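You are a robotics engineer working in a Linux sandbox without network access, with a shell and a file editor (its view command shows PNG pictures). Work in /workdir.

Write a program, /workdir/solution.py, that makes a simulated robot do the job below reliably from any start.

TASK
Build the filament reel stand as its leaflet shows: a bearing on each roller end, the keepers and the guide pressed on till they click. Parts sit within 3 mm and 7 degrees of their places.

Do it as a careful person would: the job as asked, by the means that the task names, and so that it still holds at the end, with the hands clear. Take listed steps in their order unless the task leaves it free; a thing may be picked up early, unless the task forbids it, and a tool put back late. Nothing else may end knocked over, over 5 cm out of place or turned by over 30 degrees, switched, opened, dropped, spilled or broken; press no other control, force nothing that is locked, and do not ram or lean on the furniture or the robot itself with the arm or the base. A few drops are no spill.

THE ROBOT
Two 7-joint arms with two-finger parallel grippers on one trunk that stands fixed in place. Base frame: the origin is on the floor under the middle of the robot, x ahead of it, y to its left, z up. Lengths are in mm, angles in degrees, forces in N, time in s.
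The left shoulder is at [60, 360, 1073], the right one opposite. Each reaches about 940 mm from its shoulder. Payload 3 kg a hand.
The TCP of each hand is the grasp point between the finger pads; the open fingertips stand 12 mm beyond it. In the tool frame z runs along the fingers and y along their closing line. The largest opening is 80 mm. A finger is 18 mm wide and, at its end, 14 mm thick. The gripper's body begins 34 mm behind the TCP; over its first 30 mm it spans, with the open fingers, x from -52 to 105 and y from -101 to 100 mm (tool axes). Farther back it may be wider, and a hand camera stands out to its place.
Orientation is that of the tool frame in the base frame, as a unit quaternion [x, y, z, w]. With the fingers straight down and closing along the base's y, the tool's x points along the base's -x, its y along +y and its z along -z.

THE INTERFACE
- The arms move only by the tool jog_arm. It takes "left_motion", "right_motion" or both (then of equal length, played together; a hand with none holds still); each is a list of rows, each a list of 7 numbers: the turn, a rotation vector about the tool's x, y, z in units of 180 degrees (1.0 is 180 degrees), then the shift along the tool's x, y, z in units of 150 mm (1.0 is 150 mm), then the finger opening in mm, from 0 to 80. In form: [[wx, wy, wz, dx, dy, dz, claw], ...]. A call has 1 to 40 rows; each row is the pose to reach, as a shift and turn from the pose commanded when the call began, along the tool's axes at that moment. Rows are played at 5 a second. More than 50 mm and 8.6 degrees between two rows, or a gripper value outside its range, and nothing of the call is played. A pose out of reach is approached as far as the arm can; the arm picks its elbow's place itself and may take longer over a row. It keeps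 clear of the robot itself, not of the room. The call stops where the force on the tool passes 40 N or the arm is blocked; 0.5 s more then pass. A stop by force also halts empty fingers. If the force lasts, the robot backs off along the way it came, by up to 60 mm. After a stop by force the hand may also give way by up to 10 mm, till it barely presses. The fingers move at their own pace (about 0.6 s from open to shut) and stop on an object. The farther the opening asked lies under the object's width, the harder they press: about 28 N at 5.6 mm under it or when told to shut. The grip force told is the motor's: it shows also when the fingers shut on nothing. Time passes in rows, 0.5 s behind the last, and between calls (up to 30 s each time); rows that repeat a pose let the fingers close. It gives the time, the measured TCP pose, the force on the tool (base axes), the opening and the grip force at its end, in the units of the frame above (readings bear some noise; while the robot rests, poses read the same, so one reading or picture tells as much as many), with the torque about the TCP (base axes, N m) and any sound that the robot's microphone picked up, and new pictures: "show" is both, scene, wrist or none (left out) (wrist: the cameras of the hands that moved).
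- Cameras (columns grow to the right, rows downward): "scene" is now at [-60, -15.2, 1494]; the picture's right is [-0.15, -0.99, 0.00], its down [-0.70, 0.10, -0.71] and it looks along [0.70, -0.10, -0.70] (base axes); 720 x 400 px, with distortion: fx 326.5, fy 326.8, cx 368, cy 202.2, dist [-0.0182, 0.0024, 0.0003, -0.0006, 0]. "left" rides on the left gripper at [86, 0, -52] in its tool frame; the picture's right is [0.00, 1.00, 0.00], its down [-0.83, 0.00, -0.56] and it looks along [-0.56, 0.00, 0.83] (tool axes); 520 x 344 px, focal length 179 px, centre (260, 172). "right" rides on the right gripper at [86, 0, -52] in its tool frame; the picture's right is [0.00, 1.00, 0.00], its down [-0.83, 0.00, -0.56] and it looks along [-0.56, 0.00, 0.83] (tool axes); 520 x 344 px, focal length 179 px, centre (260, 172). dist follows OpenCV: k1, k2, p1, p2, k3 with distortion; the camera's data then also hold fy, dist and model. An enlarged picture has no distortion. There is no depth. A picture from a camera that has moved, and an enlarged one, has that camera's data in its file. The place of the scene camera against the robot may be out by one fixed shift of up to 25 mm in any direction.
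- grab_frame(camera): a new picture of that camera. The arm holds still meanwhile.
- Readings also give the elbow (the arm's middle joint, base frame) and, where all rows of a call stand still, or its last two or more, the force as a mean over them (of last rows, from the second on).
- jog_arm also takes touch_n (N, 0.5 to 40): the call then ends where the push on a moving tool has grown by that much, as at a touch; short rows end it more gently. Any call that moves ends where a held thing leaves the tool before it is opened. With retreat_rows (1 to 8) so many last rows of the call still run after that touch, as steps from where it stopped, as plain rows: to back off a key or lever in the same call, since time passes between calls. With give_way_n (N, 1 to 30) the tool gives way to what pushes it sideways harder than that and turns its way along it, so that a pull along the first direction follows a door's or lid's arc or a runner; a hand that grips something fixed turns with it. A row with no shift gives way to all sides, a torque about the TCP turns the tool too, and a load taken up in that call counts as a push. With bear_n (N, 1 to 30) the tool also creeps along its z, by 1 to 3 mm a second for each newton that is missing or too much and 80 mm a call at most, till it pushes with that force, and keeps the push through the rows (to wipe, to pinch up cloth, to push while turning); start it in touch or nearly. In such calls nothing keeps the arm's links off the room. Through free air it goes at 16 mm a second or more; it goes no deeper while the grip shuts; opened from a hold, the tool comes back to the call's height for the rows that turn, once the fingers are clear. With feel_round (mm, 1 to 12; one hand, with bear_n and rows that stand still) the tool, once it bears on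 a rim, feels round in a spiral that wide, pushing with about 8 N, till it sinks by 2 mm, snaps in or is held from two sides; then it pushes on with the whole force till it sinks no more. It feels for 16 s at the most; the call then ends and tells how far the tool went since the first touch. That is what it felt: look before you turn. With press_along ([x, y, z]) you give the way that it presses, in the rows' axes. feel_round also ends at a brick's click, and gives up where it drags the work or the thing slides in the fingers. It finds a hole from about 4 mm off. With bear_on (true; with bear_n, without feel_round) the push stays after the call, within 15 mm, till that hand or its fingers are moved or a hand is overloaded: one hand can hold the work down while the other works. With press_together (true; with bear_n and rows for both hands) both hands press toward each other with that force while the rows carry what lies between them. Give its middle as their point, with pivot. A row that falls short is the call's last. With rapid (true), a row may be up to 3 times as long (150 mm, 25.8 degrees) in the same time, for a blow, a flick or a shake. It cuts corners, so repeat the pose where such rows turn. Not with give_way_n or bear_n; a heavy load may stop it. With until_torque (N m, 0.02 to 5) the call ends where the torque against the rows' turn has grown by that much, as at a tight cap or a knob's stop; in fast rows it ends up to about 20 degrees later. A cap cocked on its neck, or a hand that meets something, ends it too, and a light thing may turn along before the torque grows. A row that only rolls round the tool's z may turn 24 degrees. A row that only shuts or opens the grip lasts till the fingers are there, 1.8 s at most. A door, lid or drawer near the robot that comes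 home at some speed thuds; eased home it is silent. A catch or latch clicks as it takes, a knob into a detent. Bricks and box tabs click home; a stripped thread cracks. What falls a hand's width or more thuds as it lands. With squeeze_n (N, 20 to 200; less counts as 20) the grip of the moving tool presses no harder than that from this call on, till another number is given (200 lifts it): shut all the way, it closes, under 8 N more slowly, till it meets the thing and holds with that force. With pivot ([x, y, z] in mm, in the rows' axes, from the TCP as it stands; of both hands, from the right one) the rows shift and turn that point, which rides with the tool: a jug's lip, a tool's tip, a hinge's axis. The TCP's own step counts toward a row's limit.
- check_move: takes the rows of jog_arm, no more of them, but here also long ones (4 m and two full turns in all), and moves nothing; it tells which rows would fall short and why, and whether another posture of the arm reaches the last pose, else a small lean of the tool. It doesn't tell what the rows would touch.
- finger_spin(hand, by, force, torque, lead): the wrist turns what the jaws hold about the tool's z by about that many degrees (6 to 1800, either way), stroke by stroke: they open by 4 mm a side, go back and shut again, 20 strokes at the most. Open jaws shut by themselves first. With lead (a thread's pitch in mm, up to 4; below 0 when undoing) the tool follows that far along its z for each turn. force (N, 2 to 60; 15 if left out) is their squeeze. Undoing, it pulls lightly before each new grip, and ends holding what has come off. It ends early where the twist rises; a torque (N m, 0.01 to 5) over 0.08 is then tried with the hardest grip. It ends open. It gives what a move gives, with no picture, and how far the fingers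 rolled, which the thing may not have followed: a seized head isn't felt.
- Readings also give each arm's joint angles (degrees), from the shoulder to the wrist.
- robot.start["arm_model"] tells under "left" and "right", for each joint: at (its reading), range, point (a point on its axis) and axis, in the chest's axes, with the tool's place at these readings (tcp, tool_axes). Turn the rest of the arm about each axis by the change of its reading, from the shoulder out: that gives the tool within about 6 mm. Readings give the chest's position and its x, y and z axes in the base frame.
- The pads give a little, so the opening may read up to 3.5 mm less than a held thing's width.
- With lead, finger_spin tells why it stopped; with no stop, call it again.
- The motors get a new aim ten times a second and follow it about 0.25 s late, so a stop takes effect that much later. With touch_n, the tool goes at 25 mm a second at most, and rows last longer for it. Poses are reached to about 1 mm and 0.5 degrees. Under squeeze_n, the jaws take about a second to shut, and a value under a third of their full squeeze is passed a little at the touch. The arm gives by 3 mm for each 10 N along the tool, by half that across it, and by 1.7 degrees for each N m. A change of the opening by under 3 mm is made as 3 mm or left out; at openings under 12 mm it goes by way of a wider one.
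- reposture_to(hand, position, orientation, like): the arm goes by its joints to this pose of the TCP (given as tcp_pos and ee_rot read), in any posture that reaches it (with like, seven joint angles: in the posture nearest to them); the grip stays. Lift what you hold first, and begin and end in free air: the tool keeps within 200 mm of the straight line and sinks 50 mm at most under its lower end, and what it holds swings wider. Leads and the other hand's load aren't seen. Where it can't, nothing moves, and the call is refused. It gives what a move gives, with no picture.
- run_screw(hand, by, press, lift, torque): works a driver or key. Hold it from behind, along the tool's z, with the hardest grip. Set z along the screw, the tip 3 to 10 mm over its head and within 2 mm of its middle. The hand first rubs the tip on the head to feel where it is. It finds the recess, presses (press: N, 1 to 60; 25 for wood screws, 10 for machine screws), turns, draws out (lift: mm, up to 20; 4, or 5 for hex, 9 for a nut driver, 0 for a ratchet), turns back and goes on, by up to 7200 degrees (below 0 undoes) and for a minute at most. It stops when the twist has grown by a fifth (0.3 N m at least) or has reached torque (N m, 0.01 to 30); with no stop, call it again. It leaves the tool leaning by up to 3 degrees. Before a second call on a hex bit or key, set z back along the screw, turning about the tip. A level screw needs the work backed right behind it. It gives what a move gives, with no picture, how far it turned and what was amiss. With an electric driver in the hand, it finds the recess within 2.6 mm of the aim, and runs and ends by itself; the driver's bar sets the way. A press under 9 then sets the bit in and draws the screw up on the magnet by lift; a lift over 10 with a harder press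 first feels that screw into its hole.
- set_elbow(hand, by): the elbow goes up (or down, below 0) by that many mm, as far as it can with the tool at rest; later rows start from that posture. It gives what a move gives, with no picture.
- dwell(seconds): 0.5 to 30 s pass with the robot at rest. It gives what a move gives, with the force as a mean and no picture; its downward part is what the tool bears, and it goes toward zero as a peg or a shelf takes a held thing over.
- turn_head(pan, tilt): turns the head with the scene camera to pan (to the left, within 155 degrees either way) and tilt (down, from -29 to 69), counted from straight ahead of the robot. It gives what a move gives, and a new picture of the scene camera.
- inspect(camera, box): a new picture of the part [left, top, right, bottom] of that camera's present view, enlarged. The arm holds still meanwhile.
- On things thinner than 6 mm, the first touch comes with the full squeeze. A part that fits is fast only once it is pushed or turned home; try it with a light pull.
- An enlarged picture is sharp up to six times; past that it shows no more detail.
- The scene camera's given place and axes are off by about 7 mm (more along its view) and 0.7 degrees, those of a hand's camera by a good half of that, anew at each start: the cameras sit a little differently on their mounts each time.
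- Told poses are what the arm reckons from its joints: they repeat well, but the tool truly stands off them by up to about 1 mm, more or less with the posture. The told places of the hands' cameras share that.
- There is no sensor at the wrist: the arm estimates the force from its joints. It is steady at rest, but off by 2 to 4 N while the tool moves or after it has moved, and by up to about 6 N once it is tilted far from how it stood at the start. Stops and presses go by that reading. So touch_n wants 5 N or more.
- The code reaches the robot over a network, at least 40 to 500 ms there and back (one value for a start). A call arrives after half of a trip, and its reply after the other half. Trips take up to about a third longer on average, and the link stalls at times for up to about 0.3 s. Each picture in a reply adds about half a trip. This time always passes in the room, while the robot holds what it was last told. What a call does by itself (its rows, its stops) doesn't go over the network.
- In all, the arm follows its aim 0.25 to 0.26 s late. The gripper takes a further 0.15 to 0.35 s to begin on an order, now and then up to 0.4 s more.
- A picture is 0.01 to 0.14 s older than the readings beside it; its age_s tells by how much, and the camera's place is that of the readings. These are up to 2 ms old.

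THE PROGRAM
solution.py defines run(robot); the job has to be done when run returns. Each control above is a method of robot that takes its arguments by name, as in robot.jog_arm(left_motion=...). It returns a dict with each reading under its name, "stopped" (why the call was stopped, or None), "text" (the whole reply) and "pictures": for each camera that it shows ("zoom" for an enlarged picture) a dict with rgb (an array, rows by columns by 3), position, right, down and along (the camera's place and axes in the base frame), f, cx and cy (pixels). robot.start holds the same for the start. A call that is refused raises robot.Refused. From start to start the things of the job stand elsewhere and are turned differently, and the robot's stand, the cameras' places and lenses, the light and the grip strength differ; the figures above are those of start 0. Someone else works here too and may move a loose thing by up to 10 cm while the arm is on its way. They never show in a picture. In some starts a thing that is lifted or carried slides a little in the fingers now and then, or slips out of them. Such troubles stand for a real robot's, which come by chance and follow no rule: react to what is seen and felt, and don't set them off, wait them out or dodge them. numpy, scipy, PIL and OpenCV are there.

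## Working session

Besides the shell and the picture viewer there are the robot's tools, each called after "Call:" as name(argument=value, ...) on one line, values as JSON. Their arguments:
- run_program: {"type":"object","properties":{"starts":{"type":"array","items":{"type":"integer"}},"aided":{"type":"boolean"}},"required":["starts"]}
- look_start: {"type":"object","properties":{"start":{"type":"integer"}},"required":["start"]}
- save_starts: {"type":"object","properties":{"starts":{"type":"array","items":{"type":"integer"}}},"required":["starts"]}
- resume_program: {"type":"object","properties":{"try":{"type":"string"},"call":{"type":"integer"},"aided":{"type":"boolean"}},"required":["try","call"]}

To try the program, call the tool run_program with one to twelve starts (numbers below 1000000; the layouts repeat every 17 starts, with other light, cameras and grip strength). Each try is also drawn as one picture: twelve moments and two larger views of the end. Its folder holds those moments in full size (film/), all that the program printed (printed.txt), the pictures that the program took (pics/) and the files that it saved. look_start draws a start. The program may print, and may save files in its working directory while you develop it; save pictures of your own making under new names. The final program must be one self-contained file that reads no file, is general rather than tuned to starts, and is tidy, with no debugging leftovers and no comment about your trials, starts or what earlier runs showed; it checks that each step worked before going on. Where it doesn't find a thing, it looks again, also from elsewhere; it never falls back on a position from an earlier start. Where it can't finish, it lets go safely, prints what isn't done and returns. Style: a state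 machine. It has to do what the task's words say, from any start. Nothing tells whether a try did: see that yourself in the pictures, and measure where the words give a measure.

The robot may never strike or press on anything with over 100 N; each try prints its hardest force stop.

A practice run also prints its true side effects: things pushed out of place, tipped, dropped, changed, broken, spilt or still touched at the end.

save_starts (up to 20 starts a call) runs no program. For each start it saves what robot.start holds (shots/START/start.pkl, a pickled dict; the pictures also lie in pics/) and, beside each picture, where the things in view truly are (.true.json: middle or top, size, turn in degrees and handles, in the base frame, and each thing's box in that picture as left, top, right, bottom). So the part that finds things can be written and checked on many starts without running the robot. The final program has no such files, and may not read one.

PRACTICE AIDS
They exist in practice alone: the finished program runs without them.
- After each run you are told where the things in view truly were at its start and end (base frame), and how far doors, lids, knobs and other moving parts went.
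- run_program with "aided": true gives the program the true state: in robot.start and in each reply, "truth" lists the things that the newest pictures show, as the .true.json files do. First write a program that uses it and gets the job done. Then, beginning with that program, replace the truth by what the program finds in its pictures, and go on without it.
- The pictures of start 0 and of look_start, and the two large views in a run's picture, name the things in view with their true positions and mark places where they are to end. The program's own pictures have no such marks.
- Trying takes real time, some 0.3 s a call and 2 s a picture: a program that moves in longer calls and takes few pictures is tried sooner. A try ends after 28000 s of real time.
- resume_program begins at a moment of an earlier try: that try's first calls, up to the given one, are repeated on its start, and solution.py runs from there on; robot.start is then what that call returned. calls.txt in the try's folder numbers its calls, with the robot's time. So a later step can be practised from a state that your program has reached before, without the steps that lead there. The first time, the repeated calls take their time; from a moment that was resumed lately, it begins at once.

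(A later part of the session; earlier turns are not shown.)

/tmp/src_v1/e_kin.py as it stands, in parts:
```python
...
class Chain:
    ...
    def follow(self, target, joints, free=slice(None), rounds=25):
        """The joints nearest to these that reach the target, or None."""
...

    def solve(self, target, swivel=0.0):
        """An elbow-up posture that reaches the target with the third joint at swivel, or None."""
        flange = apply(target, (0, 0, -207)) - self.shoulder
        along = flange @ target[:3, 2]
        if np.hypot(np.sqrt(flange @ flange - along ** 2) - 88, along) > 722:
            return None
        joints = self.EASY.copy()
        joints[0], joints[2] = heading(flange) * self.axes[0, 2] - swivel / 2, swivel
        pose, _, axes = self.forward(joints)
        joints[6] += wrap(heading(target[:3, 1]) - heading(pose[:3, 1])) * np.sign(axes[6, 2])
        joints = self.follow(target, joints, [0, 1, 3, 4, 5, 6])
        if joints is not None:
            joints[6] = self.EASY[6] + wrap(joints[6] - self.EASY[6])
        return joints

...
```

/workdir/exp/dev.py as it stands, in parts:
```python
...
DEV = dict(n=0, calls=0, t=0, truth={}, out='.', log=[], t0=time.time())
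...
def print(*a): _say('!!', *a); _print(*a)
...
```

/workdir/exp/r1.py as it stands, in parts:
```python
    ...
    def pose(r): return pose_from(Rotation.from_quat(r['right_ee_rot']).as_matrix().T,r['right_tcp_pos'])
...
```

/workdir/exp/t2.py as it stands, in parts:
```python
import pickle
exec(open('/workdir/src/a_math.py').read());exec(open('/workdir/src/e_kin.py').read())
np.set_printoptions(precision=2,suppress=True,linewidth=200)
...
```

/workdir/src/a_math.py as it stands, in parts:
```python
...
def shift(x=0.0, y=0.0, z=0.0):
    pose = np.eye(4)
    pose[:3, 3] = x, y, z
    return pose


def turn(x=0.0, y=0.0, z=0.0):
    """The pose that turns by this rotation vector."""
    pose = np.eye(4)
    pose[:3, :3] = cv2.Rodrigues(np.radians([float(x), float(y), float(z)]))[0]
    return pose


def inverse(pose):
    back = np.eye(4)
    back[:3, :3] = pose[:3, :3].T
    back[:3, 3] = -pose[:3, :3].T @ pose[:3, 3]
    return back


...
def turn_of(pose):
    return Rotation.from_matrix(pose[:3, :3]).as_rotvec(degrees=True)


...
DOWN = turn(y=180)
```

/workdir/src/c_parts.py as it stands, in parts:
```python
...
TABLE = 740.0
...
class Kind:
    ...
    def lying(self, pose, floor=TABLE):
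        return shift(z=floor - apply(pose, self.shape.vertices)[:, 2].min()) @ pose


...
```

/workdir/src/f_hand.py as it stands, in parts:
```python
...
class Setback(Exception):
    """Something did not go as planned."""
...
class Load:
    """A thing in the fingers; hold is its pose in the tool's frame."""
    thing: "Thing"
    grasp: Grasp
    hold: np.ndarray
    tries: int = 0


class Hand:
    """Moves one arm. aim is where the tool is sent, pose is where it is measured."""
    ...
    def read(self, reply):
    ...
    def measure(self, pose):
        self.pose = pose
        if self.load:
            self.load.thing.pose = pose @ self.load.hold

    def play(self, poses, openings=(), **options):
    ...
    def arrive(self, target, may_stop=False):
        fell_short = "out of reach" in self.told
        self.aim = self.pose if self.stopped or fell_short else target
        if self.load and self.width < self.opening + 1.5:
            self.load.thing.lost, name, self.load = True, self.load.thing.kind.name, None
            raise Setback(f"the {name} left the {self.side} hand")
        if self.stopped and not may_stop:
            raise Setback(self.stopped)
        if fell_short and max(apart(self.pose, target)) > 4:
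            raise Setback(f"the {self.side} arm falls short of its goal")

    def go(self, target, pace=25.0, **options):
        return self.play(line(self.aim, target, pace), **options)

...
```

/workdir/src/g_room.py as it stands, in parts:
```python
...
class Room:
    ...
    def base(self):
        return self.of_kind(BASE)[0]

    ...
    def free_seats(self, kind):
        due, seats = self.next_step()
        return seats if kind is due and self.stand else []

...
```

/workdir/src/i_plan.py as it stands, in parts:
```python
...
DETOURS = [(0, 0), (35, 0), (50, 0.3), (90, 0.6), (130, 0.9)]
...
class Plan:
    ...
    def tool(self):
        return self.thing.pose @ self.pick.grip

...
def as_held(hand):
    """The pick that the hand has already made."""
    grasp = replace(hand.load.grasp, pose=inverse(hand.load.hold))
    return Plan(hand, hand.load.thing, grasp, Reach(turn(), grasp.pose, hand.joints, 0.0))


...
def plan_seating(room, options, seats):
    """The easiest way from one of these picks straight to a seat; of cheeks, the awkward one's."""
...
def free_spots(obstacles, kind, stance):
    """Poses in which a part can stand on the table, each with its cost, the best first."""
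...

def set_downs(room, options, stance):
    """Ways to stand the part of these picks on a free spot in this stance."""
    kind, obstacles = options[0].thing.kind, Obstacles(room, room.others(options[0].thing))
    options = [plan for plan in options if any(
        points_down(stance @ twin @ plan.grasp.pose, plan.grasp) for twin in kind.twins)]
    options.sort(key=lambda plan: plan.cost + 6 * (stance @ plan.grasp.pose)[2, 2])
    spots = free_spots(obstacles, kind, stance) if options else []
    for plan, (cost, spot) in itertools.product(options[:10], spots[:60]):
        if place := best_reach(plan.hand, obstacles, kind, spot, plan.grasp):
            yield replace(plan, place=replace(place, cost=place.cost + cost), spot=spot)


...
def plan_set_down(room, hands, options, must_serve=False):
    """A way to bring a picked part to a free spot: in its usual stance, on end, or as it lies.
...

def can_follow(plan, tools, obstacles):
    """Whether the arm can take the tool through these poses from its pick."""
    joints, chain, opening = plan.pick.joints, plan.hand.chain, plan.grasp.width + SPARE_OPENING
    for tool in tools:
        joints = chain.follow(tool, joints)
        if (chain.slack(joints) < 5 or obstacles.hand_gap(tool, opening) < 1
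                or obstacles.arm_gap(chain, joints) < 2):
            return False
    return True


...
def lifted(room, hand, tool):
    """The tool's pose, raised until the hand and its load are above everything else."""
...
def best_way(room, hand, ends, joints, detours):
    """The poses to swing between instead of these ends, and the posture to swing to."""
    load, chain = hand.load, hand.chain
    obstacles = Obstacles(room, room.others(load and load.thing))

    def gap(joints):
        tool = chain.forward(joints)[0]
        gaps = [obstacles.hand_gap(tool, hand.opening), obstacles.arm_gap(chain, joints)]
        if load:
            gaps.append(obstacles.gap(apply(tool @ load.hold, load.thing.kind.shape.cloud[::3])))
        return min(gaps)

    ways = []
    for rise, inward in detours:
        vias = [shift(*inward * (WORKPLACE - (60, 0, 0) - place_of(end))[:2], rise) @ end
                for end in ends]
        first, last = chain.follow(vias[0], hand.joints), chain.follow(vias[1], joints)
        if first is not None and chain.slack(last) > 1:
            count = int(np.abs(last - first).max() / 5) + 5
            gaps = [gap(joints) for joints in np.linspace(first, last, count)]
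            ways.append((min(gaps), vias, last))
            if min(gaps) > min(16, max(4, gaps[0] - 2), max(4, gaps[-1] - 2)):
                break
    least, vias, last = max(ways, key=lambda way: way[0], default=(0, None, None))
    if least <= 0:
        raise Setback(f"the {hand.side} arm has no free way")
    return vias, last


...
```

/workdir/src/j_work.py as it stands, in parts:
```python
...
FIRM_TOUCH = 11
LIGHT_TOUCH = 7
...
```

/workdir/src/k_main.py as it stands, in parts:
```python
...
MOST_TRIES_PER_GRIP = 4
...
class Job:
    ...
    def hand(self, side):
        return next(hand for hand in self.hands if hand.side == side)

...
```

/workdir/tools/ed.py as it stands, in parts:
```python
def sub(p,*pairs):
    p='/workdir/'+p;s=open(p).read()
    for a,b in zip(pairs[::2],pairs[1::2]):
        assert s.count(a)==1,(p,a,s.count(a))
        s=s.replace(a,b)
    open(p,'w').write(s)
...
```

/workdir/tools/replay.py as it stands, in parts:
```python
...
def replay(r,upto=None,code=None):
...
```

```bash
cd /workdir; cat src/j_work.py src/k_main.py
```

```text
# ---------------------------------------------------------------- handling the parts

FIRM_TOUCH = 11
LIGHT_TOUCH = 7
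DITHERS = [(0, 0), (1, 0), (-1, 0), (0, 1), (0, -1), (2, 0), (-2, 0)]


def lower_onto(hand, tool):
    """Lowers the open fingers round a part."""
    if hand.aim[2, 3] > tool[2, 3] + 30:
        hand.through(shift(z=hand.aim[2, 3] - tool[2, 3]) @ tool, shift(z=26) @ tool)
    if hand.go(tool, 5, touch_n=FIRM_TOUCH):
        raise Setback("the fingers met something on their way down")


def feel_for(hand, tool):
    """Lowers the shut fingers until they touch a part, about at this pose."""
    hand.opening = 0.0
    hand.through(shift(z=hand.aim[2, 3] - tool[2, 3]) @ tool, shift(z=18) @ tool, pace=15)
    if not (hand.go(shift(z=4) @ tool, 4, touch_n=FIRM_TOUCH)
            or hand.go(shift(z=-8) @ tool, 1.1, touch_n=LIGHT_TOUCH)):
        raise Setback("no part was felt")


def close_on(hand, thing, grasp, opening=0):
    def holds():
        least = 0.7 * grasp.width if grasp.on_edges else grasp.width
        return least - 2.3 < hand.width + 1 < grasp.width + 2.3 + 2 * grasp.on_edges

    hand.grip(opening, gently=thing.seat is not None)
    if not holds() or grasp.on_edges:
        hand.play([hand.aim] * 3)
    note("closed", hand.width)
    if not holds():
        raise Setback(f"the fingers did not close well on the {thing.kind.name}")
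    hand.load = Load(thing, grasp, inverse(grasp.pose))


def take_part(plan):
    hand = plan.hand
    hand.grip(plan.grasp.width + SPARE_OPENING + 25 * abs(plan.tool[2, 1]) * bool(plan.grasp.tips))
    lower_onto(hand, plan.tool)
    close_on(hand, plan.thing, plan.grasp)


def take_bearing(room, plan):
    """Feels for the bearing's top, then pinches its upper rim with the corners of the pads."""
    hand, thing = plan.hand, plan.thing
    feel_for(hand, shift(z=CORNER_BITE) @ plan.tool)
    level_felt = hand.pose[2, 3] - hand.offset[2] - CORNER_BITE
    note("felt", level_felt - plan.tool[2, 3])
    hand.back_off(7 * UP, 4)
    hand.grip(plan.grasp.width + SPARE_OPENING)
    if abs(level_felt + hand.offset[2] - plan.tool[2, 3]) > 3.5 or not locate(room, hand, thing):
        raise Setback("the bearing is not where it seemed to be")
    tool = plan.tool
    tool[2, 3] = level_felt + hand.offset[2]
    hand.go(tool, 3)
    for _ in range(3):
        excess = hand.pose[2, 3] - tool[2, 3]
        note("~excess", excess)
        if abs(excess) < 0.45:
            break
        hand.through(shift(z=3) @ hand.aim, shift(z=-excess / 2) @ hand.aim, pace=3)
    close_on(hand, thing, plan.grasp, plan.grasp.width - 5)
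    hand.go(shift(z=12) @ hand.aim, 3)


def put_down(room, plan):
    """Lowers the load until it stands on its spot, and lets it go."""
    hand, thing = plan.hand, plan.thing

    def tool(up):
        return shift(z=up) @ plan.spot @ plan.place.twin @ inverse(hand.load.hold)

    hand.go(tool(45), 15)
    fit_load(room, hand, hand.look(thing.corners, margin=14))
    hand.go(tool(20), 10)
    hand.go(tool(5), 4, touch_n=FIRM_TOUCH) or hand.go(tool(-6), 1.3, touch_n=LIGHT_TOUCH)
    note("stood", hand.pose[2, 3] - tool(0)[2, 3])
    let_go(hand, unit(UP - hand.aim[:3, 2]))


def let_go(hand, way_out=UP):
    hand.grip(min(80, hand.width + SPARE_OPENING), gently=True)
    hand.back_off(45 * way_out, 12)
    hand.grip(80)


def sight_seat(room, plan, far_view):
    """The pose that the held part is to get, as the parts that take it show it from close by."""
    hand, kind = plan.hand, plan.thing.kind
    goal = Thing(kind, room.base.pose @ plan.seat @ plan.place.twin)
    tool = goal.pose @ inverse(hand.load.hold)
    aside = unit(tool[:3, 1] * (1, 1, 0)) * np.sign(tool[:2, 1] @ (room.base.middle - goal.middle)[:2])
    hand.go(shift(*22 * aside * (kind not in (POST, GUIDE)) + (kind.entry + 13) * UP) @ tool, 20)
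    view = hand.look(np.vstack([goal.corners, plan.thing.corners]), margin=22)
    check_load(room, hand, view)
    near = cKDTree(goal.cloud)
    takers = [part for part in room.stand if near.query(part.cloud)[0].min() < 4]
    base = fit_stand(room, [far_view, view], takers, 1.5, goal.middle)
    if base is None:
        base = fit_stand(room, [view], takers, 4, goal.middle)
    if base is None:
        raise Setback(f"the seat of the {kind.name} is not seen")
    return base @ plan.seat


def press_home(hand, kind):
    """Presses the held part down; tells whether it clicked, if it is one that does."""
    for _ in range(2 if kind.clicks else kind.press > 0):
        if not hand.clicked:
            hand.press(kind.press)
            note("pressed", hand.pose[2, 3], hand.clicked)
    return hand.clicked or not kind.clicks


def seat_from_above(room, plan, far_view):
    """Lines the held part up by sight, lowers it into its seat and presses it home."""
    hand, kind = plan.hand, plan.thing.kind
    goal = sight_seat(room, plan, far_view)
    outward, hand.clicked = goal[:3, 1] * (kind is KEEPER), False
    for dither in DITHERS:
        tool = shift(*0.4 * outward) @ goal @ plan.place.twin @ inverse(hand.load.hold)
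        tool = shift(*apply(turn(z=heading(tool[:3, 1]) - 90), (*dither, 0))) @ tool
        hand.through(shift(z=kind.entry + 11) @ tool, shift(z=kind.entry + 4) @ tool, pace=10)
        hand.go(shift(z=-2.5) @ tool, 2, touch_n=LIGHT_TOUCH)
        note("touch", hand.pose[2, 3] - tool[2, 3], hand.pose[2, 3])
        is_in = hand.pose[2, 3] - tool[2, 3] < (4 if kind.clicks else 3)
        if is_in and press_home(hand, kind):
            return let_go(hand)
        hand.back_off((kind.entry + 4 if is_in else 5) * UP, 3)
        if is_in:
            break
    raise Setback(f"the {kind.name} does not go home")


def sight_pin(room, plan, goal):
    """The bearing's goal, moved across its axis to where the roller's pin is seen, and the view."""
    hand = plan.hand
    view = hand.look(np.vstack([apply(goal, BEARING.shape.corners), plan.thing.corners]))
    check_load(room, hand, view)
    fit = Fit([(view, PIN_TIP)], goal, flat_spread(1, 0.01), goal, [plan.thing.solid], 4000)
    note("pin", fit)
    return (fit.pose if fit.merit > 0.5 else None), view


def is_on_pin(room, plan, goal):
    """Whether the pin fills the held bearing's bore, so that no blue of the cheek shows in it."""
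    pin, view = sight_pin(room, plan, goal)
    bore = apply(plan.thing.pose, circles([3, 3.3, 3.6], 3.4).tails)
    blue = view.read(view.painted("blue", room.wood), bore).mean()
    note("miss", blue, *([] if pin is None else [place_of(inverse(pin) @ plan.thing.pose), place_of(inverse(goal) @ plan.thing.pose)]))
    return pin is not None and blue < 0.08 and length((inverse(pin) @ plan.thing.pose)[:2, 3]) < 1.4


def seat_bearing(room, plan):
    """Lines the bearing up with the roller's pin by sight, starts it on and pushes it flush."""
    hand = plan.hand

    def tool(out, up=0.5):
        return shift(z=up) @ goal @ shift(z=out) @ inverse(hold)

    for _ in range(4):
        goal, hold = room.base.pose @ plan.seat @ plan.place.twin, hand.load.hold
        for stops in ([(22, 30), (13, 16)], [(13,), (10.5,)]):
            hand.through(*[tool(*stop) for stop in stops], pace=12)
            pin, hold = sight_pin(room, plan, goal)[0], hand.load.hold
            goal = goal if pin is None else pin
        if pin is not None:
            hand.through(tool(12.5), tool(9), tool(2.2), pace=1.7)
            if is_on_pin(room, plan, goal):
                break
        hand.go(tool(13), 3)
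        hand.go(lifted(room, hand, tool(22)))
        locate_stand(room, hand)
    else:
        raise Setback("the bearing does not go onto its pin")
    hand.go(tool(1.2), 1)
    hand.grip(29.5, gently=True)
    hand.through(*guarding_way(room, plan, hand.aim), pace=0.8)
    push_flush(hand, goal, shift(z=CORNER_BITE) @ plan.grasp.pose)


def push_flush(hand, pose, grip):
    """Pushes the bearing at this pose into its pocket, and goes to where it can be seen."""
    def tool(out, up=0.5):
        return shift(z=up) @ pose @ shift(z=out) @ grip

    if hand.go(tool(8), 5, touch_n=FIRM_TOUCH):
        raise Setback("the fingers met something beside the stand")
    hand.grip(0)
    hand.go(tool(-1.2), 1.6, touch_n=FIRM_TOUCH)
    hand.play(line(hand.aim, tool(3), 0.9) + line(tool(3), tool(9), 3)
              + line(tool(9), tool(16, 38), 12))
    hand.grip(60)


def drag_stand(room, plan):
    """Slides the stand over the table by one of its parts."""
    hand, grip = plan.hand, plan.thing.seat @ plan.pick.grip
    take_part(plan)
    path = [levelled(pose, (hand.aim @ inverse(grip))[2, 3]) @ grip for pose in plan.path]
    try:
        hand.play(line(hand.aim, path[0], 8, 4) + path[1:], touch_n=20)
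    finally:
        hand.load, plan.thing.lost = None, False
        room.move_stand(hand.pose @ inverse(grip))
    let_go(hand)


def rake_part(plan):
    """Bears lightly on a part with the shut fingertips, and slides it along."""
    hand = plan.hand
    feel_for(hand, plan.tool)
    grip = inverse(plan.thing.pose) @ hand.aim
    pull = place_of(plan.path[-1]) - place_of(plan.thing.pose)
    hand.play([hand.aim] * 3 + line(hand.aim, shift(*pull[:2]) @ hand.aim, 5), bear_n=8,
              press_along=(-UP @ hand.aim[:3, :3]).tolist())
    hand.aim, plan.thing.pose = hand.pose, hand.pose @ inverse(grip)
    hand.back_off(40 * UP, 8)
    hand.grip(80)


# ---------------------------------------------------------------- the job, as a state machine

PARKS = {"left": shift(400, 500, 1130) @ DOWN, "right": shift(340, -360, 1280) @ DOWN}
LOOKOUTS = [("right", shift(620, -190, 1040) @ DOWN),
            ("left", shift(630, 50, 1000) @ DOWN),
            ("right", shift(700, -330, 980) @ turn(z=90) @ DOWN),
            ("right", shift(690, -150, 990) @ turn(z=170) @ DOWN),
            ("left", shift(680, 120, 980) @ turn(z=-90) @ DOWN)]
MOST_SETBACKS = 30
MOST_PLANS_PER_PART = 14
MOST_DEAD_ENDS = 3
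MOST_TRIES_PER_GRIP = 4
MOST_PUSHES = 3


class Job:
    """Each state is a method that returns the next state."""

    def __init__(self, robot):
        self.troubles = Setback, robot.Refused
        self.hands = [Hand(robot, side) for side in ("right", "left")]
        self.room = self.plan = None
        self.setbacks = self.plans = self.dead_ends = 0
        self.pushes = collections.Counter()
        self.untouched = True
        self.dice = np.random.default_rng(0)

    def run(self):
        state = self.start
        while state:
            try:
                note("== " + state.__name__, self)
                state = state()
            except self.troubles as trouble:
                print("Setback:", trouble)
                self.setbacks += 1
                state = self.recover if self.setbacks < MOST_SETBACKS else self.finish

    def hand(self, side):
        return next(hand for hand in self.hands if hand.side == side)

    def bring(self, hand, target, joints=None):
        """Parks the other hand, and brings this one above the target."""
        for other in self.hands:
            if other is not hand and max(apart(other.aim, PARKS[other.side])) > 5:
                travel(self.room, other, PARKS[other.side])
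        travel(self.room, hand, target, joints)
        if not hand.load:
            hand.grip(80)
            if not hand.calibrated:
                hand.calibrate()

    def examine(self, kind, points, hints, known=None):
        """Looks at these points from two sides for a part, which then replaces the known one."""
        room, views = self.room, []
        hand, stations = plan_look(room, self.hands, points, self.dice)
        for station in stations:
            self.bring(hand, station)
            views.append(hand.look(points, margin=14))
        if known:
            room.forget(known)
        if views and (thing := spot(room, kind, views, points, hints)):
            settle(thing)
            room.adopt(thing)

    def start(self):
        for side, target in (("left", PARKS["left"]), LOOKOUTS[0]):
            hand = self.hand(side)
            if not hand.swing(target, hand.chain.solve(target)):
                hand.go(target)
            hand.calibrate()
        near_view = hand.overview()
        hand.go(shift(x=100) @ hand.aim)
        self.room = Room(near_view, hand.overview())
        return self.survey

    def survey(self):
        """Looks over the table, from one place after another while a part is missing."""
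        room, examined = self.room, []
        for side, target in LOOKOUTS:
            hand = self.hand(side)
            self.bring(hand, target)
            overview = hand.overview()
            if room.stand:
                locate_stand(room, hand)
            forget_moved(room, overview)
            if self.untouched:
                search(room, hand, overview)
            while not self.untouched and (lead := next_lead(room, overview, examined)):
                self.examine(*lead)
            if not room.missing():
                break
        return self.choose

    def choose(self):
        """Plans the leaflet's next step, or a move that makes it possible."""
        room = self.room
        kind, seats = room.next_step()
        self.plans, self.untouched = self.plans + 1, False
        if kind is None or self.plans > MOST_PLANS_PER_PART or self.dead_ends >= MOST_DEAD_ENDS:
            return self.finish
        parts = room.loose(kind) if room.stand else []
        if plan := next(filter(None, plans_for(room, self.hands, parts, seats)), None):
            self.dead_ends = 0
            return self.adopt(plan)
        self.dead_ends += 1
        for part in parts:
            part.lost = True
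        raise Setback(f"no {kind.name} is found that can be fitted")

    def adopt(self, plan):
        """Makes this the present plan; the state with which it begins."""
        self.plan = plan
        if plan.path:
            return self.rake if plan.thing.seat is None else self.drag
        if plan.thing.kind is KEEPER and plan.seat is not None and not plan.hand.load:
            return self.push_bearings
        return self.take

    def push_bearings(self):
        """Before a keeper goes on, pushes its two bearings flush and looks that they are there."""
        room = self.room
        for bearing in room.of_kind(BEARING):
            if bearing.seat[1, 3] * self.plan.seat[1, 3] < 0 or self.pushes[bearing] >= MOST_PUSHES:
                continue
            if push := plan_push(room, self.hands, bearing):
                self.pushes[bearing] += 1
                hand, before = push.hand, bearing.pose @ shift(z=16) @ push.pick.grip
                if any(np.greater(apart(hand.aim, before), (130, 9))):
                    self.bring(hand, before, push.pick.joints)
                hand.go(shift(z=38) @ before)
                locate_stand(room, hand)
                hand.grip(0)
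                push_flush(hand, bearing.pose, push.pick.grip)
                if not confirm_seat(room, hand, bearing, bearing.seat):
                    raise Setback("a bearing has left its pocket")
        return self.take

    def approach(self):
        """Goes above the plan's part and looks at it; the state to go on with if it has moved."""
        plan, expected = self.plan, self.plan.thing.pose
        self.bring(plan.hand, plan.tool, plan.pick.joints)
        if not locate(self.room, plan.hand, plan.thing):
            return self.review
        distance, angle = apart(expected, plan.thing.pose)
        return self.choose if distance > 8 or angle > 12 else None

    def take(self):
        """Picks up the plan's part, unless it is in the hand already."""
        room, plan = self.room, self.plan
        try:
            if not plan.hand.load:
                if state := self.approach():
                    return state
                take_bearing(room, plan) if plan.grasp.by_corner else take_part(plan)
        except Setback:
            room.failures.update([plan.grasp, (plan.hand, plan.thing.kind)])
            plan.thing.lost = True
            raise
        return self.set_down if plan.seat is None else self.fit

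    def rake(self):
        if state := self.approach():
            return state
        self.plan.thing.lost = True
        rake_part(self.plan)
        return self.review

    def drag(self):
        plan = self.plan
        self.bring(plan.hand, plan.tool, plan.pick.joints)
        if not locate_stand(self.room, plan.hand):
            return self.survey
        drag_stand(self.room, plan)
        return self.choose if locate_stand(self.room, plan.hand) else self.survey

    def set_down(self):
        plan = self.plan
        self.bring(plan.hand, plan.spot @ plan.place.grip, plan.place.joints)
        plan.thing.lost = True
        put_down(self.room, plan)
        return self.review

    def review(self):
        """Looks how the plan's part lies now."""
        thing = self.plan.thing
        around = np.vstack([thing.cloud + offset for offset in rectangle(12, 12, 0)])
        self.examine(thing.kind, around, [thing.pose], known=thing)
        return self.survey if thing.kind in self.room.missing() else self.choose

    def fit(self):
        room, plan = self.room, self.plan
        hand, thing, goal = plan.hand, plan.thing, room.base.pose @ plan.seat
        hand.load.tries += 1
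        approach = goal @ shift(z=22) if thing.kind is BEARING else goal
        self.bring(hand, approach @ plan.place.grip, plan.place.joints)
        view = hand.look(np.vstack([thing.corners, room.base.corners]), margin=12)
        check_load(room, hand, view)
        if not locate_stand(room, hand, view):
            raise Setback("the stand is not where it was")
        if thing.kind is BEARING:
            seat_bearing(room, plan)
        else:
            seat_from_above(room, plan, view)
        if not confirm_seat(room, hand, thing, plan.seat):
            raise Setback(f"the {thing.kind.name} does not sit in its place")
        self.plans = 0
        return self.choose

    def recover(self):
        """Gets the hands clear. A held part is tried again or set down; else all is surveyed."""
        room = self.room
        for hand in self.hands if room else []:
            if not hand.load and lifted(room, hand, hand.aim)[2, 3] > hand.aim[2, 3] + 3:
                let_go(hand)
            hand.back_off(place_of(lifted(room, hand, hand.aim)) - place_of(hand.aim), 10)
            if hand.load:
                held, seats = [as_held(hand)], room.free_seats(hand.load.thing.kind)
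                may_retry = hand.load.grasp.seats and hand.load.tries < MOST_TRIES_PER_GRIP
                plan = (may_retry and plan_seating(room, held, seats)
                        or plan_set_down(room, self.hands, held))
                return self.adopt(plan) if plan else self.finish
        return self.survey if room else self.start

    def finish(self):
        """Sets down what a hand still holds, takes the hands away, and tells what is left."""
        room = self.room
        for hand in self.hands if room else []:
            try:
                if hand.load and (plan := plan_set_down(room, [], [as_held(hand)])):
                    travel(room, hand, plan.spot @ plan.place.grip, plan.place.joints)
                    put_down(room, plan)
                elif not hand.load and hand.opening < 50:
                    let_go(hand)
                travel(room, hand, PARKS[hand.side])
            except self.troubles as trouble:
                print("Could not park:", trouble)
        fitted = collections.Counter(part.kind for part in (room.stand if room else []))
        left = [f"{len(seats) - fitted[kind]} x {kind.name}" for kind, seats in STEPS
                if fitted[kind] < len(seats)]
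        print("Not done, still to be fitted: " + ", ".join(left) if left else "The stand is built.")


def run(robot):
    Job(robot).run()
```

```bash
cd /workdir; cat exp/dev.py exp/drop.py exp/t1.py; echo ------; cat tools/replay.py exp/r5.py tools/res.py tools/ed.py tools/sh.sh tools/lg.sh; ls runs | tail -30
```

```text
# ---- development only
import pickle, time, os, zlib, traceback
np.set_printoptions(precision=2, suppress=True, linewidth=200)
DEV = dict(n=0, calls=0, t=0, truth={}, out='.', log=[], t0=time.time())
def _say(*a): DEV['log'].append(' '.join(map(str, a)))
def _overlay(view, outlines, pose, text):
    im = (255 * (cv2.cvtColor(view.rgb, cv2.COLOR_RGB2BGR) / 255.) ** .75).astype(np.uint8)
    for o in outlines:
        for x, y in o.drawn(pose)[0].round().astype(int):
            if 0 <= x < 519 and 0 <= y < 343: im[y, x] = (0, 255, 0); im[y + 1, x] = (0, 255, 0)
    cv2.putText(im, text, (3, 14), 0, 0.5, (0, 255, 255), 1)
    return im
def note(tag, *args):
    words = []
    for a in args:
        if isinstance(a, (Fit, View)):
            DEV['n'] += 1; n = DEV['n']
            if isinstance(a, View):
                cv2.imwrite(f"{DEV['out']}/o{n:03d}.jpg", _overlay(a, [], None, f'{n} {tag}')); words.append(f'#{n}'); continue
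            d = inverse(a.frame) @ a.pose @ inverse(a.guess) @ a.frame
            words.append(f'#{n} s{a.score:.2f} m{a.merit:.2f} at{place_of(a.pose).round(1)} d{np.r_[place_of(d), turn_of(d)].round(2)}')
            if a.outlines: cv2.imwrite(f"{DEV['out']}/o{n:03d}.jpg", _overlay(a.outlines[-1].view, a.outlines[-1:], a.pose, f'{n} {tag} {a.score:.2f}'))
            if 'keep' in DEV: DEV['keep'][n] = a
        elif isinstance(a, Hand):
            if a.load:
                for x in ((-55, 55) if a.load.thing.kind is KEEPER else (0,)):
                    note(tag + ' view', a.look(apply(a.load.thing.pose, box_corners((x - 14, -8, -14), (x + 14, 12, 8)))))
        elif isinstance(a, Job):
            DEV['job'] = a; p = a.plan
            if tag[3:] in ('take', 'drag', 'rake'):
                T = p.tool
                words.append(f"{p.thing.kind.name} {p.hand.side} at{place_of(T).round()} lean{angle_between(T[:3,2],-UP):.0f} cost{p.cost:.1f}" + (f' seat{place_of(p.seat)}' if p.seat is not None else f' to{step_between(np.eye(4),p.path[-1] if p.path else p.spot).round()}' if p.path or p.spot is not None else ''))
            words.append(f"t{DEV['t']:.0f}")
        else: words.append(str(np.round(a, 2)) if not isinstance(a, (str, bool)) else str(a))
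    _say(f"c{DEV['calls']}", tag, *words)
class Taped:
    def __init__(s, robot): s.robot, s.start, s.Refused, s.tape = robot, robot.start, robot.Refused, [robot.start]
    def __getattr__(s, name):
        def call(**kw):
            DEV['calls'] += 1
            try: r = getattr(s.robot, name)(**kw)
            except s.Refused as e: s.tape.append((name, kw, str(e))); raise
            small = dict(r, pictures={k: dict(p, rgb=cv2.imencode('.png', p['rgb'])[1]) for k, p in r.get('pictures', {}).items()})
            s.tape.append((name, kw, small)); DEV['t'] = r.get('t', DEV['t'])
            for l in r.get('text', '').splitlines():
                if l.startswith('heard'): _say(f"c{DEV['calls']}", '   ', l)
            if r.get('stopped') and 'touch_n' not in kw: _say(f"c{DEV['calls']}", '    STOP', r['stopped'])
            return r
        return call
_print = print
def print(*a): _say('!!', *a); _print(*a)
STATE = None
def go_on(job): job.run()
def restore(robot):
    import io, base64
    class U(pickle.Unpickler):
        def persistent_load(s, p):
            t, v = p
            if t == 'v': return View(dict(rgb=np.zeros((344, 520, 3), np.uint8), f=v[0], cx=v[1][0] + .5, cy=v[1][1] + .5), np.eye(4))
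            return globals()[v] if t == 'g' else STEPS[v[0]][1][v[1]] if t == 's' else robot if t == 'r' else (Setback, robot.Refused)
    job = U(io.BytesIO(zlib.decompress(base64.b85decode(STATE[1])))).load()
    job.start = getattr(job, STATE[0]); job.setbacks = 0
    return job
def run(robot):
    taped = Taped(robot)
    try: go_on(restore(taped) if STATE else Job(taped))
    except Exception: print(traceback.format_exc()[-900:])
    _print(f"real {time.time()-DEV['t0']:.0f}s cpu {time.process_time():.0f}s")
    pickle.dump(taped.tape, open('tape.pkl', 'wb')); open('log.txt', 'w').write('\n'.join(DEV['log']) + '\n')

# development only: lets go of parts on purpose, to practise the recoveries
def butter(job, drops, until=None):
    """drops: {kind name: [(lift, roll, share of the way) or None for each pick]}"""
    fit, choose = job.fit, job.choose
    def fit_():
        plan = job.plan; hand = plan.hand; todo = drops.get(plan.thing.kind.name)
        d = todo.pop(0) if todo and not hand.load.tries else None
        if not d: return fit()
        lift, roll, share = d
        hand.go(shift(z=lift) @ hand.aim)
        to = share * (place_of(job.room.base.pose @ plan.seat) - place_of(hand.aim)) * (1, 1, 0)
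        if roll or share: hand.go(shift(*to) @ hand.aim @ turn(x=roll))
        thing = hand.load.thing; hand.grip(60); thing.lost = True; hand.grip(0)
        raise Setback(f'(test drop {thing.kind.name} {np.round(d, 1)})')
    def choose_():
        return job.finish if until is not None and job.room.next_step()[0] is until else choose()
    fit_.__name__, choose_.__name__ = 'fit', 'choose'
    job.fit, job.choose = fit_, choose_

def go_on(job):
    rng = np.random.default_rng(int(abs(job.hands[0].pose[:3, 3].sum()) * 1000 + job.hands[0].lens.rgb.sum()))
    def d(): return (rng.uniform(15, 70), rng.uniform(-12, 12) * rng.integers(2), rng.uniform(0.1, 0.9) * (rng.random() < .75))
    def e():
        lift, roll, share = d(); return (max(lift, 62) if share else lift, roll * (lift > 35), share)
    butter(job, {'keeper': [e()] if rng.random() < .5 else [None, e()], 'guide': [e()], 'post': [e()] if rng.random() < .4 else []})
    job.run()
------
import pickle,glob,cv2,os,sys
def folder(r): return sorted(glob.glob('/workdir/runs/'+r+'*'))[0]
class Stop(BaseException): pass
class Fake:
    class Refused(Exception): pass
    def __init__(s,tape,upto): s.start=tape[0];s.tape=tape;s.i=0;s.upto=upto or len(tape)-1
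    def __getattr__(s,name):
        def call(**kw):
            s.i+=1
            if s.i>s.upto: raise Stop
            n,k,r=s.tape[s.i]
            if n!=name: print('diverged at',s.i,n,name);raise Stop
            if isinstance(r,str): raise s.Refused(r)
            return dict(r,pictures={k:dict(p,rgb=cv2.imdecode(p['rgb'],1)) for k,p in r['pictures'].items()})
        return call
def replay(r,upto=None,code=None):
    d=folder(r);G={'__name__':'__main__'}
    exec(compile(open(code or d+'/solution.py').read(),code or d+'/solution.py','exec'),G)
    os.makedirs('/tmp/rp',exist_ok=True);G['DEV'].update(keep={},out='/tmp/rp');G['_print']=lambda *a:0
    F=G['Fit'];init=F.__init__
    def wrapped(s,sights,guess,spread,frame=None,covers=(),*a,**k): s.dev=sights[-1][1],covers;s.sights=list(sights);init(s,sights,guess,spread,frame,covers,*a,**k)
    F.__init__=wrapped
    taped=G['Taped'](Fake(pickle.load(open(d+'/tape.pkl','rb')),upto))
    try: G.get('go_on',G['Job'].run)(G['restore'](taped) if G.get('STATE') else G['Job'](taped))
    except Stop: pass
    return G
import sys; sys.path.insert(0,'/workdir/tools')
from replay import *
G=replay(sys.argv[1],int(sys.argv[2])); G.pop('print'); exec(open('/workdir/src/i_plan.py').read(),G); globals().update(G)
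job=DEV['job'];room=job.room;hands=job.hands
src=open('/workdir/exp/p1.py').read(); exec(src[src.index('def step'):src.index("if 'p1.py'")])
for i in range(int(sys.argv[3])):
    t=time.time();print(step(room,hands),round(time.time()-t))
"""usage: res.py RUN CALL [extra.py] : builds a dev solution.py that goes on from the state that begins after this call."""
import sys,pickle,io,base64,zlib,subprocess,re
sys.path.insert(0,'/workdir/tools')
from replay import replay
run,call=sys.argv[1],int(sys.argv[2])
G=replay(run,call);job=G['DEV']['job']
state=[l for l in G['DEV']['log'] if re.match(r'c\d+ == ',l)][-1].split()
print(state[:6])
seats={id(s):(i,j) for i,(k,ss) in enumerate(G['STEPS']) for j,s in enumerate(ss)}
class P(pickle.Pickler):
    def persistent_id(s,o):
        if isinstance(o,G['Kind']): return ('g',o.name.upper().replace(' ','_'))
        if isinstance(o,type) and G.get(o.__name__) is o and o.__module__=='__main__': return ('g',o.__name__)
        if id(o) in seats: return ('s',seats[id(o)])
        if isinstance(o,G['Taped']): return ('r',0)
        if isinstance(o,G['View']): return ('v',(o.focal,o.centre))
        if o is job.troubles: return ('t',0)
f=io.BytesIO();P(f).dump(job)
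open('/tmp/state.py','w').write(f"\nSTATE = {state[2]!r}, {base64.b85encode(zlib.compress(f.getvalue()))!r}\n")
subprocess.run(['/workdir/tools/b.sh','exp/dev.py','/tmp/state.py',*sys.argv[3:]])
def sub(p,*pairs):
    p='/workdir/'+p;s=open(p).read()
    for a,b in zip(pairs[::2],pairs[1::2]):
        assert s.count(a)==1,(p,a,s.count(a))
        s=s.replace(a,b)
    open(p,'w').write(s)
def span(p,a,b,new):
    p='/workdir/'+p;s=open(p).read();assert s.count(a)==1,(a,s.count(a))
    i=s.index(a);j=s.index(b,i+1) if b else len(s)
    open(p,'w').write(s[:i]+new+s[j:])
#!/bin/sh
# sh.sh RUN from to : short log between calls
awk -v a=${2:-0} -v b=${3:-99999} '/^c[0-9]+ /{n=substr($1,2)+0} n>=a && n<=b' /workdir/runs/$1*/log.txt | grep -v '~' | grep -vE "${4:-^c[0-9]+ (stand|calibrate|== recover|== choose)}" | sed -E 's/ +/ /g; s/\[ /[/g; s/ m[0-9.]+ / /; s/( -?0\.){3,} ?\]/]/; s/([0-9]{3})\.[0-9]+/\1/g' | cut -c1-130
#!/bin/sh
# lg.sh RUN before after [max]
grep -v '~' /workdir/runs/$1/log.txt | grep -B$2 -A$3 -m${4:-1} '!! Set' | sed -E 's/ +/ /g; s/\[ /[/g; s/ m[0-9.]+ / /; s/( -?0\.){3,} ?\]/]/' | cut -c1-140
038_start116
039_start113
040_start113
041_start113
042_start120
042_start121
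042_start122
042_start123
042_start124
042_start125
042_start126
042_start127
042_start128
042_start129
042_start130
042_start131
043_start126
044_start126
045_start126
046_start126
047_start132
047_start133
047_start134
047_start135
047_start136
047_start137
047_start138
047_start139
047_start140
047_start141
```

```bash
cd /workdir; cat exp/p1.py exp/p2.py exp/off.py | head -220
```

```text
exec(open('/workdir/exp/lib.py').read())
class R: pass
def setup(s):
    r=R();r.start=pickle.load(open(f'/workdir/shots/{s}/start.pkl','rb'))
    hands=[Hand(r,'right'),Hand(r,'left')]
    p=r.start['pictures']['right'];h=hands[0]
    g=Shape([f for lo,hi in [*finger_boxes(81)+[(-4,-4,-4),(4,4,4)],((-24,-103,-50),(24,103,-33))] for f in block(*zip(lo,hi))])
    v=View(p,campose(p),[(g,h.pose)]);room=Room(v,v)
    room.front,room.right=520,(-625 if s==5 else -525);vars(room).update(pickle.load(open('/workdir/exp/rooms.pkl','rb')).get(s,{}))
    room.things=[Thing(*true_pose(t)) for t in layout_things(s) if true_pose(t)[0] and 'board' not in t['name']];room.place_boards()
    room.base.seat=turn()
    return room,hands
def step(room,hands):
    kind,seats=room.next_step();parts=room.loose(kind)
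    plan=next(filter(None,plans_for(room,hands,parts,seats)),None)
    if not plan: return f' STUCK {kind.name}'
    tag=f'{plan.hand.side[0].upper()}{angle_between(plan.tool[:3,2],-UP):.0f}/{plan.cost:.0f}'
    if plan.seat is not None:
        plan.thing.seat=plan.seat;room.move_stand(room.base.pose);return f' {kind.name[:2]}'+tag
    if plan.spot is not None:
        plan.thing.pose=plan.spot
        if kind is KEEPER and plan.spot[2,2]>.9 and plan.spot[2,3]<755: plan.thing.pose=KEEPER.lying(plan.spot@turn(x=30))
        return f' SET{tag}{plan.thing.middle.round().astype(int)}'
    if plan.thing in parts:
        out=f' RAKE{tag}{step_between(plan.thing.pose,plan.path[-1])[:2].round().astype(int)}';plan.thing.pose=plan.path[-1];return out
    out=f' DRAG{step_between(room.base.pose,plan.path[-1])[[0,1,5]].round().astype(int)}';room.move_stand(plan.path[-1]);return out
if 'p1.py' in sys.argv[0]:
  for s in map(int,sys.argv[1:]):
    room,hands=setup(s)
    out=f'{s} ({room.back.min():.0f}):';t0=time.time()
    for it in range(25):
        if not room.next_step()[0]: break
        out+=step(room,hands)
        if 'STUCK' in out: break
    print(out,f'{time.time()-t0:.0f}s',flush=True)
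"""p2.py kind n layouts... : random drops, offline"""
exec(open('/workdir/exp/p1.py').read())
import copy
kind=globals()[sys.argv[1].upper()];N=int(sys.argv[2])
LIES={CHEEK:[turn(x=90),turn(x=-90)],KEEPER:[turn(x=30),turn(x=90),turn(x=-90),turn(x=180)],BEARING:[turn()],ROLLER:[turn(z=90)@turn(y=90)],POST:[turn(y=90)],GUIDE:[turn(x=90),turn(y=87),turn()]}
for s in map(int,sys.argv[3:]):
    room,hands=setup(s)
    while room.next_step()[0] is not kind: step(room,hands)
    saved=[(t,t.pose,t.seat) for t in room.things]
    for i in range(N):
        rng=np.random.default_rng(100*s+i)
        for t,p,se in saved: t.pose,t.seat=p,se
        for _ in range(i%COUNTS[kind]):
            n=len(room.stand)
            while len(room.stand)==n: step(room,hands)
        parts=room.loose(kind);plan=plan_seating(room,picks(room,hands,parts),room.next_step()[1]);th=plan.thing if plan else parts[0]
        ob=Obstacles(room,room.others(th));p0=th.pose;m0=th.middle;big=length(kind.size)>100
        for k in range(999):
            P=turn(z=heading(p0[:3,0])+rng.normal()*(10+k/5 if big else 200))@LIES[kind][rng.integers(len(LIES[kind]))]@shift(*-kind.shape.middle)
            P=shift(*m0[:2]+rng.normal(size=2)*(25+k/3))@P
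            boards=[b for b in room.things if not b.kind.colour and (abs(apply(inverse(b.pose)@P,kind.shape.middle)[:2])<b.kind.shape.high[:2]).all()]
            th.pose=kind.lying(P,TABLE+10*bool(boards))
            c=th.cloud;pts=ob.points[(ob.points[:,2]>c[:,2].min()+1)&(ob.points[:,2]<TABLE+40)]
            if cKDTree(pts[:,:2]).query(c[:,:2])[0].min()>3 and room.on_table(c,0).all(): break
        out=f'{s}.{i} {th.middle.round().astype(int)} {heading(th.pose[:3,0]):.0f}:';t0=time.time()
        for it in range(9):
            if room.next_step()[0] is not kind: break
            out+=step(room,hands)
            if 'STUCK' in out: break
        else: out+=' LOOP'
        print(out.replace('[ ','[').replace('  ',' '),f'{time.time()-t0:.0f}s',flush=True)
import pickle
for f in ('src/a_math.py','src/b_shape.py','src/e_kin.py'): exec(open('/workdir/'+f).read())
np.set_printoptions(precision=1,suppress=True,linewidth=200)
DOWN=turn(y=180)
st=pickle.load(open('/workdir/shots/9/start.pkl','rb'))
CH={h:Chain(st['arm_model'][h],shift(*st['chest position'])) for h in ('left','right')}
def test(h,T):
    for sw in (-30,0,30):
        q=CH[h].solve(T,sw);print(h,place_of(T),sw,q,round(CH[h].slack(q),1))
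```

```bash
cd /workdir; tools/sh.sh 047_start133 0 | tail -52; cat runs/047_start133/printed.txt | tail -12
```

```text
c391 touch 2.02 804
c392 heard: snap
c392 pressed 802 True
c397 sits keeper #199 s0.96 at[674 -181 789] d[0.12 -1.52 0.73 0.54 -0.01 -0.43]
c397 == take post right at[895. -106. 779.] lean40 cost10.6 seat[106. 0. 8.] t579
c400 locate post #200 s0.76 at[902 -97.7 740. ] d[-0.09 1.86 0.06 -0.03 0.02 0.97]
c404 closed 13.5
c404 == fit t590
!! Setback: the right arm has no free way
c405 == take post right at[895. -105. 858.] lean40 cost5.9 seat[106. 0. 8.] t592
c405 == fit t592
!! Setback: the right arm has no free way
c406 == take post right at[895. -105. 860.] lean40 cost5.9 seat[106. 0. 8.] t593
c406 == fit t593
!! Setback: the right arm has no free way
c407 == take post right at[895. -105. 860.] lean40 cost5.9 seat[106. 0. 8.] t594
c407 == fit t594
!! Setback: the right arm has no free way
c408 == take post right at[895. -105. 860.] lean40 cost5.6 to[670. -245. 740.] t594
c408 == set_down t594
c412 STOP stopped in row 3 (right hand): the held thing left the tool; the commanded pose is now the measured one
!! Setback: the post left the right hand
c417 == survey t612
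c426 spot post 1.75 0.84 [663 -261 746] [-1. -0.01 0.01]
c426 == take post right at[660. -273. 757.] lean30 cost6.7 seat[106. 0. 8.] t624
c428 locate post #213 s0.81 at[671 -233 747. ] d[0.27 1.36 -0.01 -0.02 0.01 -0.37]
c432 closed 13.5
c432 == fit t634
c438 load post #214 s0.79 at[570 -130 820] d[-0.6 0.01 -0.64 -0.03 1.79 0.01]
c440 load post #216 s0.57 at[560. -129 765] d[-11.81 -0.3 -0.47 0.03 -4.67 0.06]
c442 touch 17.85 815
c445 touch 15.55 813
c448 touch 17.95 815
c451 touch 16.45 814
c454 touch 15.85 813
c457 touch 15.45 813
c460 touch 18.25 815
!! Setback: the post does not go home
c462 == take post right at[568. -132. 870.] lean63 cost4.2 seat[106. 0. 8.] t672
c462 == fit t672
c464 load post #218 s0.60 at[562 -130. 811] d[-5.68 0.05 8.78 0.02 -14.1 0.02]
c466 load post #220 s0.61 at[568 -129 774] d[-0.03 0.03 0.76 0.01 -3.14 -0.01]
c468 touch 17.84 823
c471 touch 17.74 823
c474 touch 18.24 823
c477 touch 17.94 823
c480 touch 18.14 823
c483 touch 17.64 822
c486 touch 18.14 823
!! Setback: the post does not go home
c488 == finish t699
!! Not done, still to be fitted: 1 x post, 1 x guide
Setback: (test drop keeper [62.   0.   0.5])
Setback: the right arm has no free way
Setback: the right arm has no free way
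Setback: the right arm has no free way
Setback: the right arm has no free way
Setback: the post left the right hand
Setback: the post does not go home
Setback: the post does not go home
Not done, still to be fitted: 1 x post, 1 x guide
real 1049s cpu 42s
```

```bash
cd /workdir; python - <<'E'
import sys; sys.path.insert(0,'tools')
from ed import *
sub('src/f_hand.py',
'''    """A thing in the fingers; hold is its pose in the tool's frame."""
    thing: "Thing"
    grasp: Grasp
    hold: np.ndarray
    tries: int = 0
''','''    """A thing in the fingers; hold is its pose in the tool's frame."""
    thing: "Thing"
    grasp: Grasp
    hold: np.ndarray
    width: float
    tries: int = 0
    has_slid: bool = False
''',
'''        if self.load and self.width < self.opening + 1.5:
            self.load.thing.lost, name, self.load = True, self.load.thing.kind.name, None
            raise Setback(f"the {name} left the {self.side} hand")
        if self.stopped''','''        if self.load:
            self.check_grip()
        if self.stopped''',
'''    def go(self, target, pace=25.0, **options):''','''    def check_grip(self):
        load = self.load
        if self.width < self.opening + 1.5:
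            load.thing.lost, self.load = True, None
            raise Setback(f"the {load.thing.kind.name} left the {self.side} hand")
        if abs(self.width - load.width) > 3 and not load.has_slid:
            load.has_slid = True
            raise Setback(f"the {load.thing.kind.name} has slid in the {self.side} hand")

    def go(self, target, pace=25.0, **options):''')
sub('src/j_work.py',
'Load(thing, grasp, inverse(grasp.pose))','Load(thing, grasp, inverse(grasp.pose), hand.width)',
'''    hand.go(tool(20), 10)
    hand.go(tool(5), 4, touch_n=FIRM_TOUCH) or hand.go(tool(-6), 1.3, touch_n=LIGHT_TOUCH)
''','''    hand.go(tool(35), 10)
    if not hand.go(tool(5), 4, touch_n=FIRM_TOUCH):
        hand.go(tool(-6), 1.3, touch_n=LIGHT_TOUCH)
''')
sub('src/e_kin.py','''    def solve(self, target, swivel=0.0):''','''    def follow_within_range(self, target, joints):
        """Like follow, but a joint that would come to its limit is held still."""
        reached = self.follow(target, joints)
        if reached is None:
            return None
        free = np.minimum(reached - self.low, self.high - reached) > 3
        return reached if free.all() else self.follow(target, joints, free)

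    def solve(self, target, swivel=0.0):''')
sub('src/i_plan.py','''        first, last = chain.follow(vias[0], hand.joints), chain.follow(vias[1], joints)
''','''        first, last = chain.follow(vias[0], hand.joints), chain.follow_within_range(vias[1], joints)
''')
E
# how often did the width of a held part change by more than 2 mm in earlier runs?
cat > /tmp/w.py <<'E'
import pickle,glob,re,sys
for d in sorted(glob.glob('/workdir/runs/0[34][2378]_*')):
    try: tape=pickle.load(open(d+'/tape.pkl','rb'))
    except Exception: continue
    log=open(d+'/log.txt').read().splitlines()
    last=None
    for l in log:
        m=re.match(r'c(\d+) == (take|drag) (\w+) (\w+)',l)
        if m: last=m.groups()
        m=re.match(r'c(\d+) closed ([\d.]+)',l)
        if m:
            c=int(m[1]);w=float(m[2]);side=last[3];ws=[]
            for n,k,r in tape[c+1:]:
                if isinstance(r,str): continue
                mo=k.get(side+'_motion')
                if mo and mo[-1][6]>w: break
                if side+'_opening' in r: ws.append(r[side+'_opening'])
            if ws and max(abs(x-w) for x in ws)>1.5 and min(ws)>3: print(d[-12:],c,last[2],w,sorted(set(ws))[:6])
E
python /tmp/w.py
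```

```text
033_start107 237 bearing 20.9 [15.1, 20.4, 20.9]
038_start109 167 bearing 20.3 [14.5, 20.0, 20.3]
038_start113 247 bearing 20.5 [15.0, 17.9, 20.5]
038_start114 200 bearing 20.9 [17.2, 20.9]
038_start116 206 bearing 20.2 [17.2, 17.3, 20.2]
042_start120 156 bearing 20.4 [15.4, 20.4]
047_start133 432 post 13.5 [7.0, 13.5, 14.0]
```

```bash
cd /workdir; python - <<'E'
import sys; sys.path.insert(0,'tools')
from ed import *
sub('src/i_plan.py',
'''def set_downs(room, options, stance):
    """Ways to stand the part of these picks on a free spot in this stance."""''',
'''def set_downs(room, options, stance, rise=0.0):
    """Ways to stand the part of these picks in this stance on a free spot, or so far above it."""''',
'''    spots = free_spots(obstacles, kind, stance) if options else []
    for plan, (cost, spot) in itertools.product(options[:10], spots[:60]):
        if place''','''    spots = free_spots(obstacles, kind, stance) if options else []
    for plan, (cost, spot) in itertools.product(options[:10], spots[:60]):
        spot = shift(z=rise) @ spot
        if place''',
'''def can_follow(plan, tools, obstacles):''','''def plan_release(room, hands, hand):
    """A way to set down what a hand holds; if need be as it hangs from upright fingers."""
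    held, hold = [as_held(hand)], hand.load.hold
    hanging = turn(*turn_of(DOWN @ hold))
    rise = max(0, TABLE + 15 - (hand.load.thing.kind.lying(hanging) @ inverse(hold))[2, 3])
    return plan_set_down(room, hands, held) or next(set_downs(room, held, hanging, rise), None)


def can_follow(plan, tools, obstacles):''')
sub('src/k_main.py',
'''            if hand.load:
                held, seats = [as_held(hand)], room.free_seats(hand.load.thing.kind)
                may_retry = hand.load.grasp.seats and hand.load.tries < MOST_TRIES_PER_GRIP
                plan = (may_retry and plan_seating(room, held, seats)
                        or plan_set_down(room, self.hands, held))
''','''            if load := hand.load:
                seats = room.free_seats(load.thing.kind)
                may_retry = load.grasp.seats and not load.has_slid and load.tries < MOST_TRIES_PER_GRIP
                plan = (may_retry and plan_seating(room, [as_held(hand)], seats)
                        or plan_release(room, self.hands, hand))
''',
'''(plan := plan_set_down(room, [], [as_held(hand)])):''','''(plan := plan_release(room, [], hand)):''')
E
cat > /tmp/a.py <<'E'
import sys; sys.path.insert(0,'/workdir/tools')
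from replay import *
for call in (404,488):
    G=replay('047_start133',call); G.pop('print')
    old=G['Chain']; exec(open('/workdir/src/e_kin.py').read(),G); old.follow_within_range=G['Chain'].follow_within_range
    exec(open('/workdir/src/i_plan.py').read(),G); globals().update(G)
    job=DEV['job'];room=job.room;hands=job.hands;p=job.plan;hand=p.hand
    if call==404:
        target=room.base.pose@p.seat@p.place.grip
        ends=[lifted(room,hand,x) for x in (hand.aim,target)]
        print(p.place.joints, hand.chain.follow(ends[1],p.place.joints), hand.chain.follow_within_range(ends[1],p.place.joints))
        try: print(best_way(room,hand,ends,p.place.joints,DETOURS)[1])
        except Exception as e: print(e)
    else:
        q=plan_release(room,hands,hand); print(q.spot, q.spot@q.place.grip)
E
python /tmp/a.py
```

```text
[  49.54   33.01  -25.    122.56 -134.21   10.58 -194.01] [  60.3    24.64  -38.64  127.13 -121.04    4.61 -209.67] [  70.14   29.92  -48.06  123.73 -131.48   -0.66 -194.01]
[  80.07   30.54  -59.79  123.47 -130.33   -6.66 -194.01]
[[ -0.17  -0.    -0.99 696.6 ]
 [  0.    -1.     0.   -20.04]
 [ -0.99  -0.     0.17 746.9 ]
 [  0.     0.     0.     1.  ]] [[ -1.    -0.     0.   642.31]
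 [ -0.     1.    -0.   -19.78]
 [ -0.     0.    -1.   768.18]
 [  0.     0.     0.     1.  ]]
```

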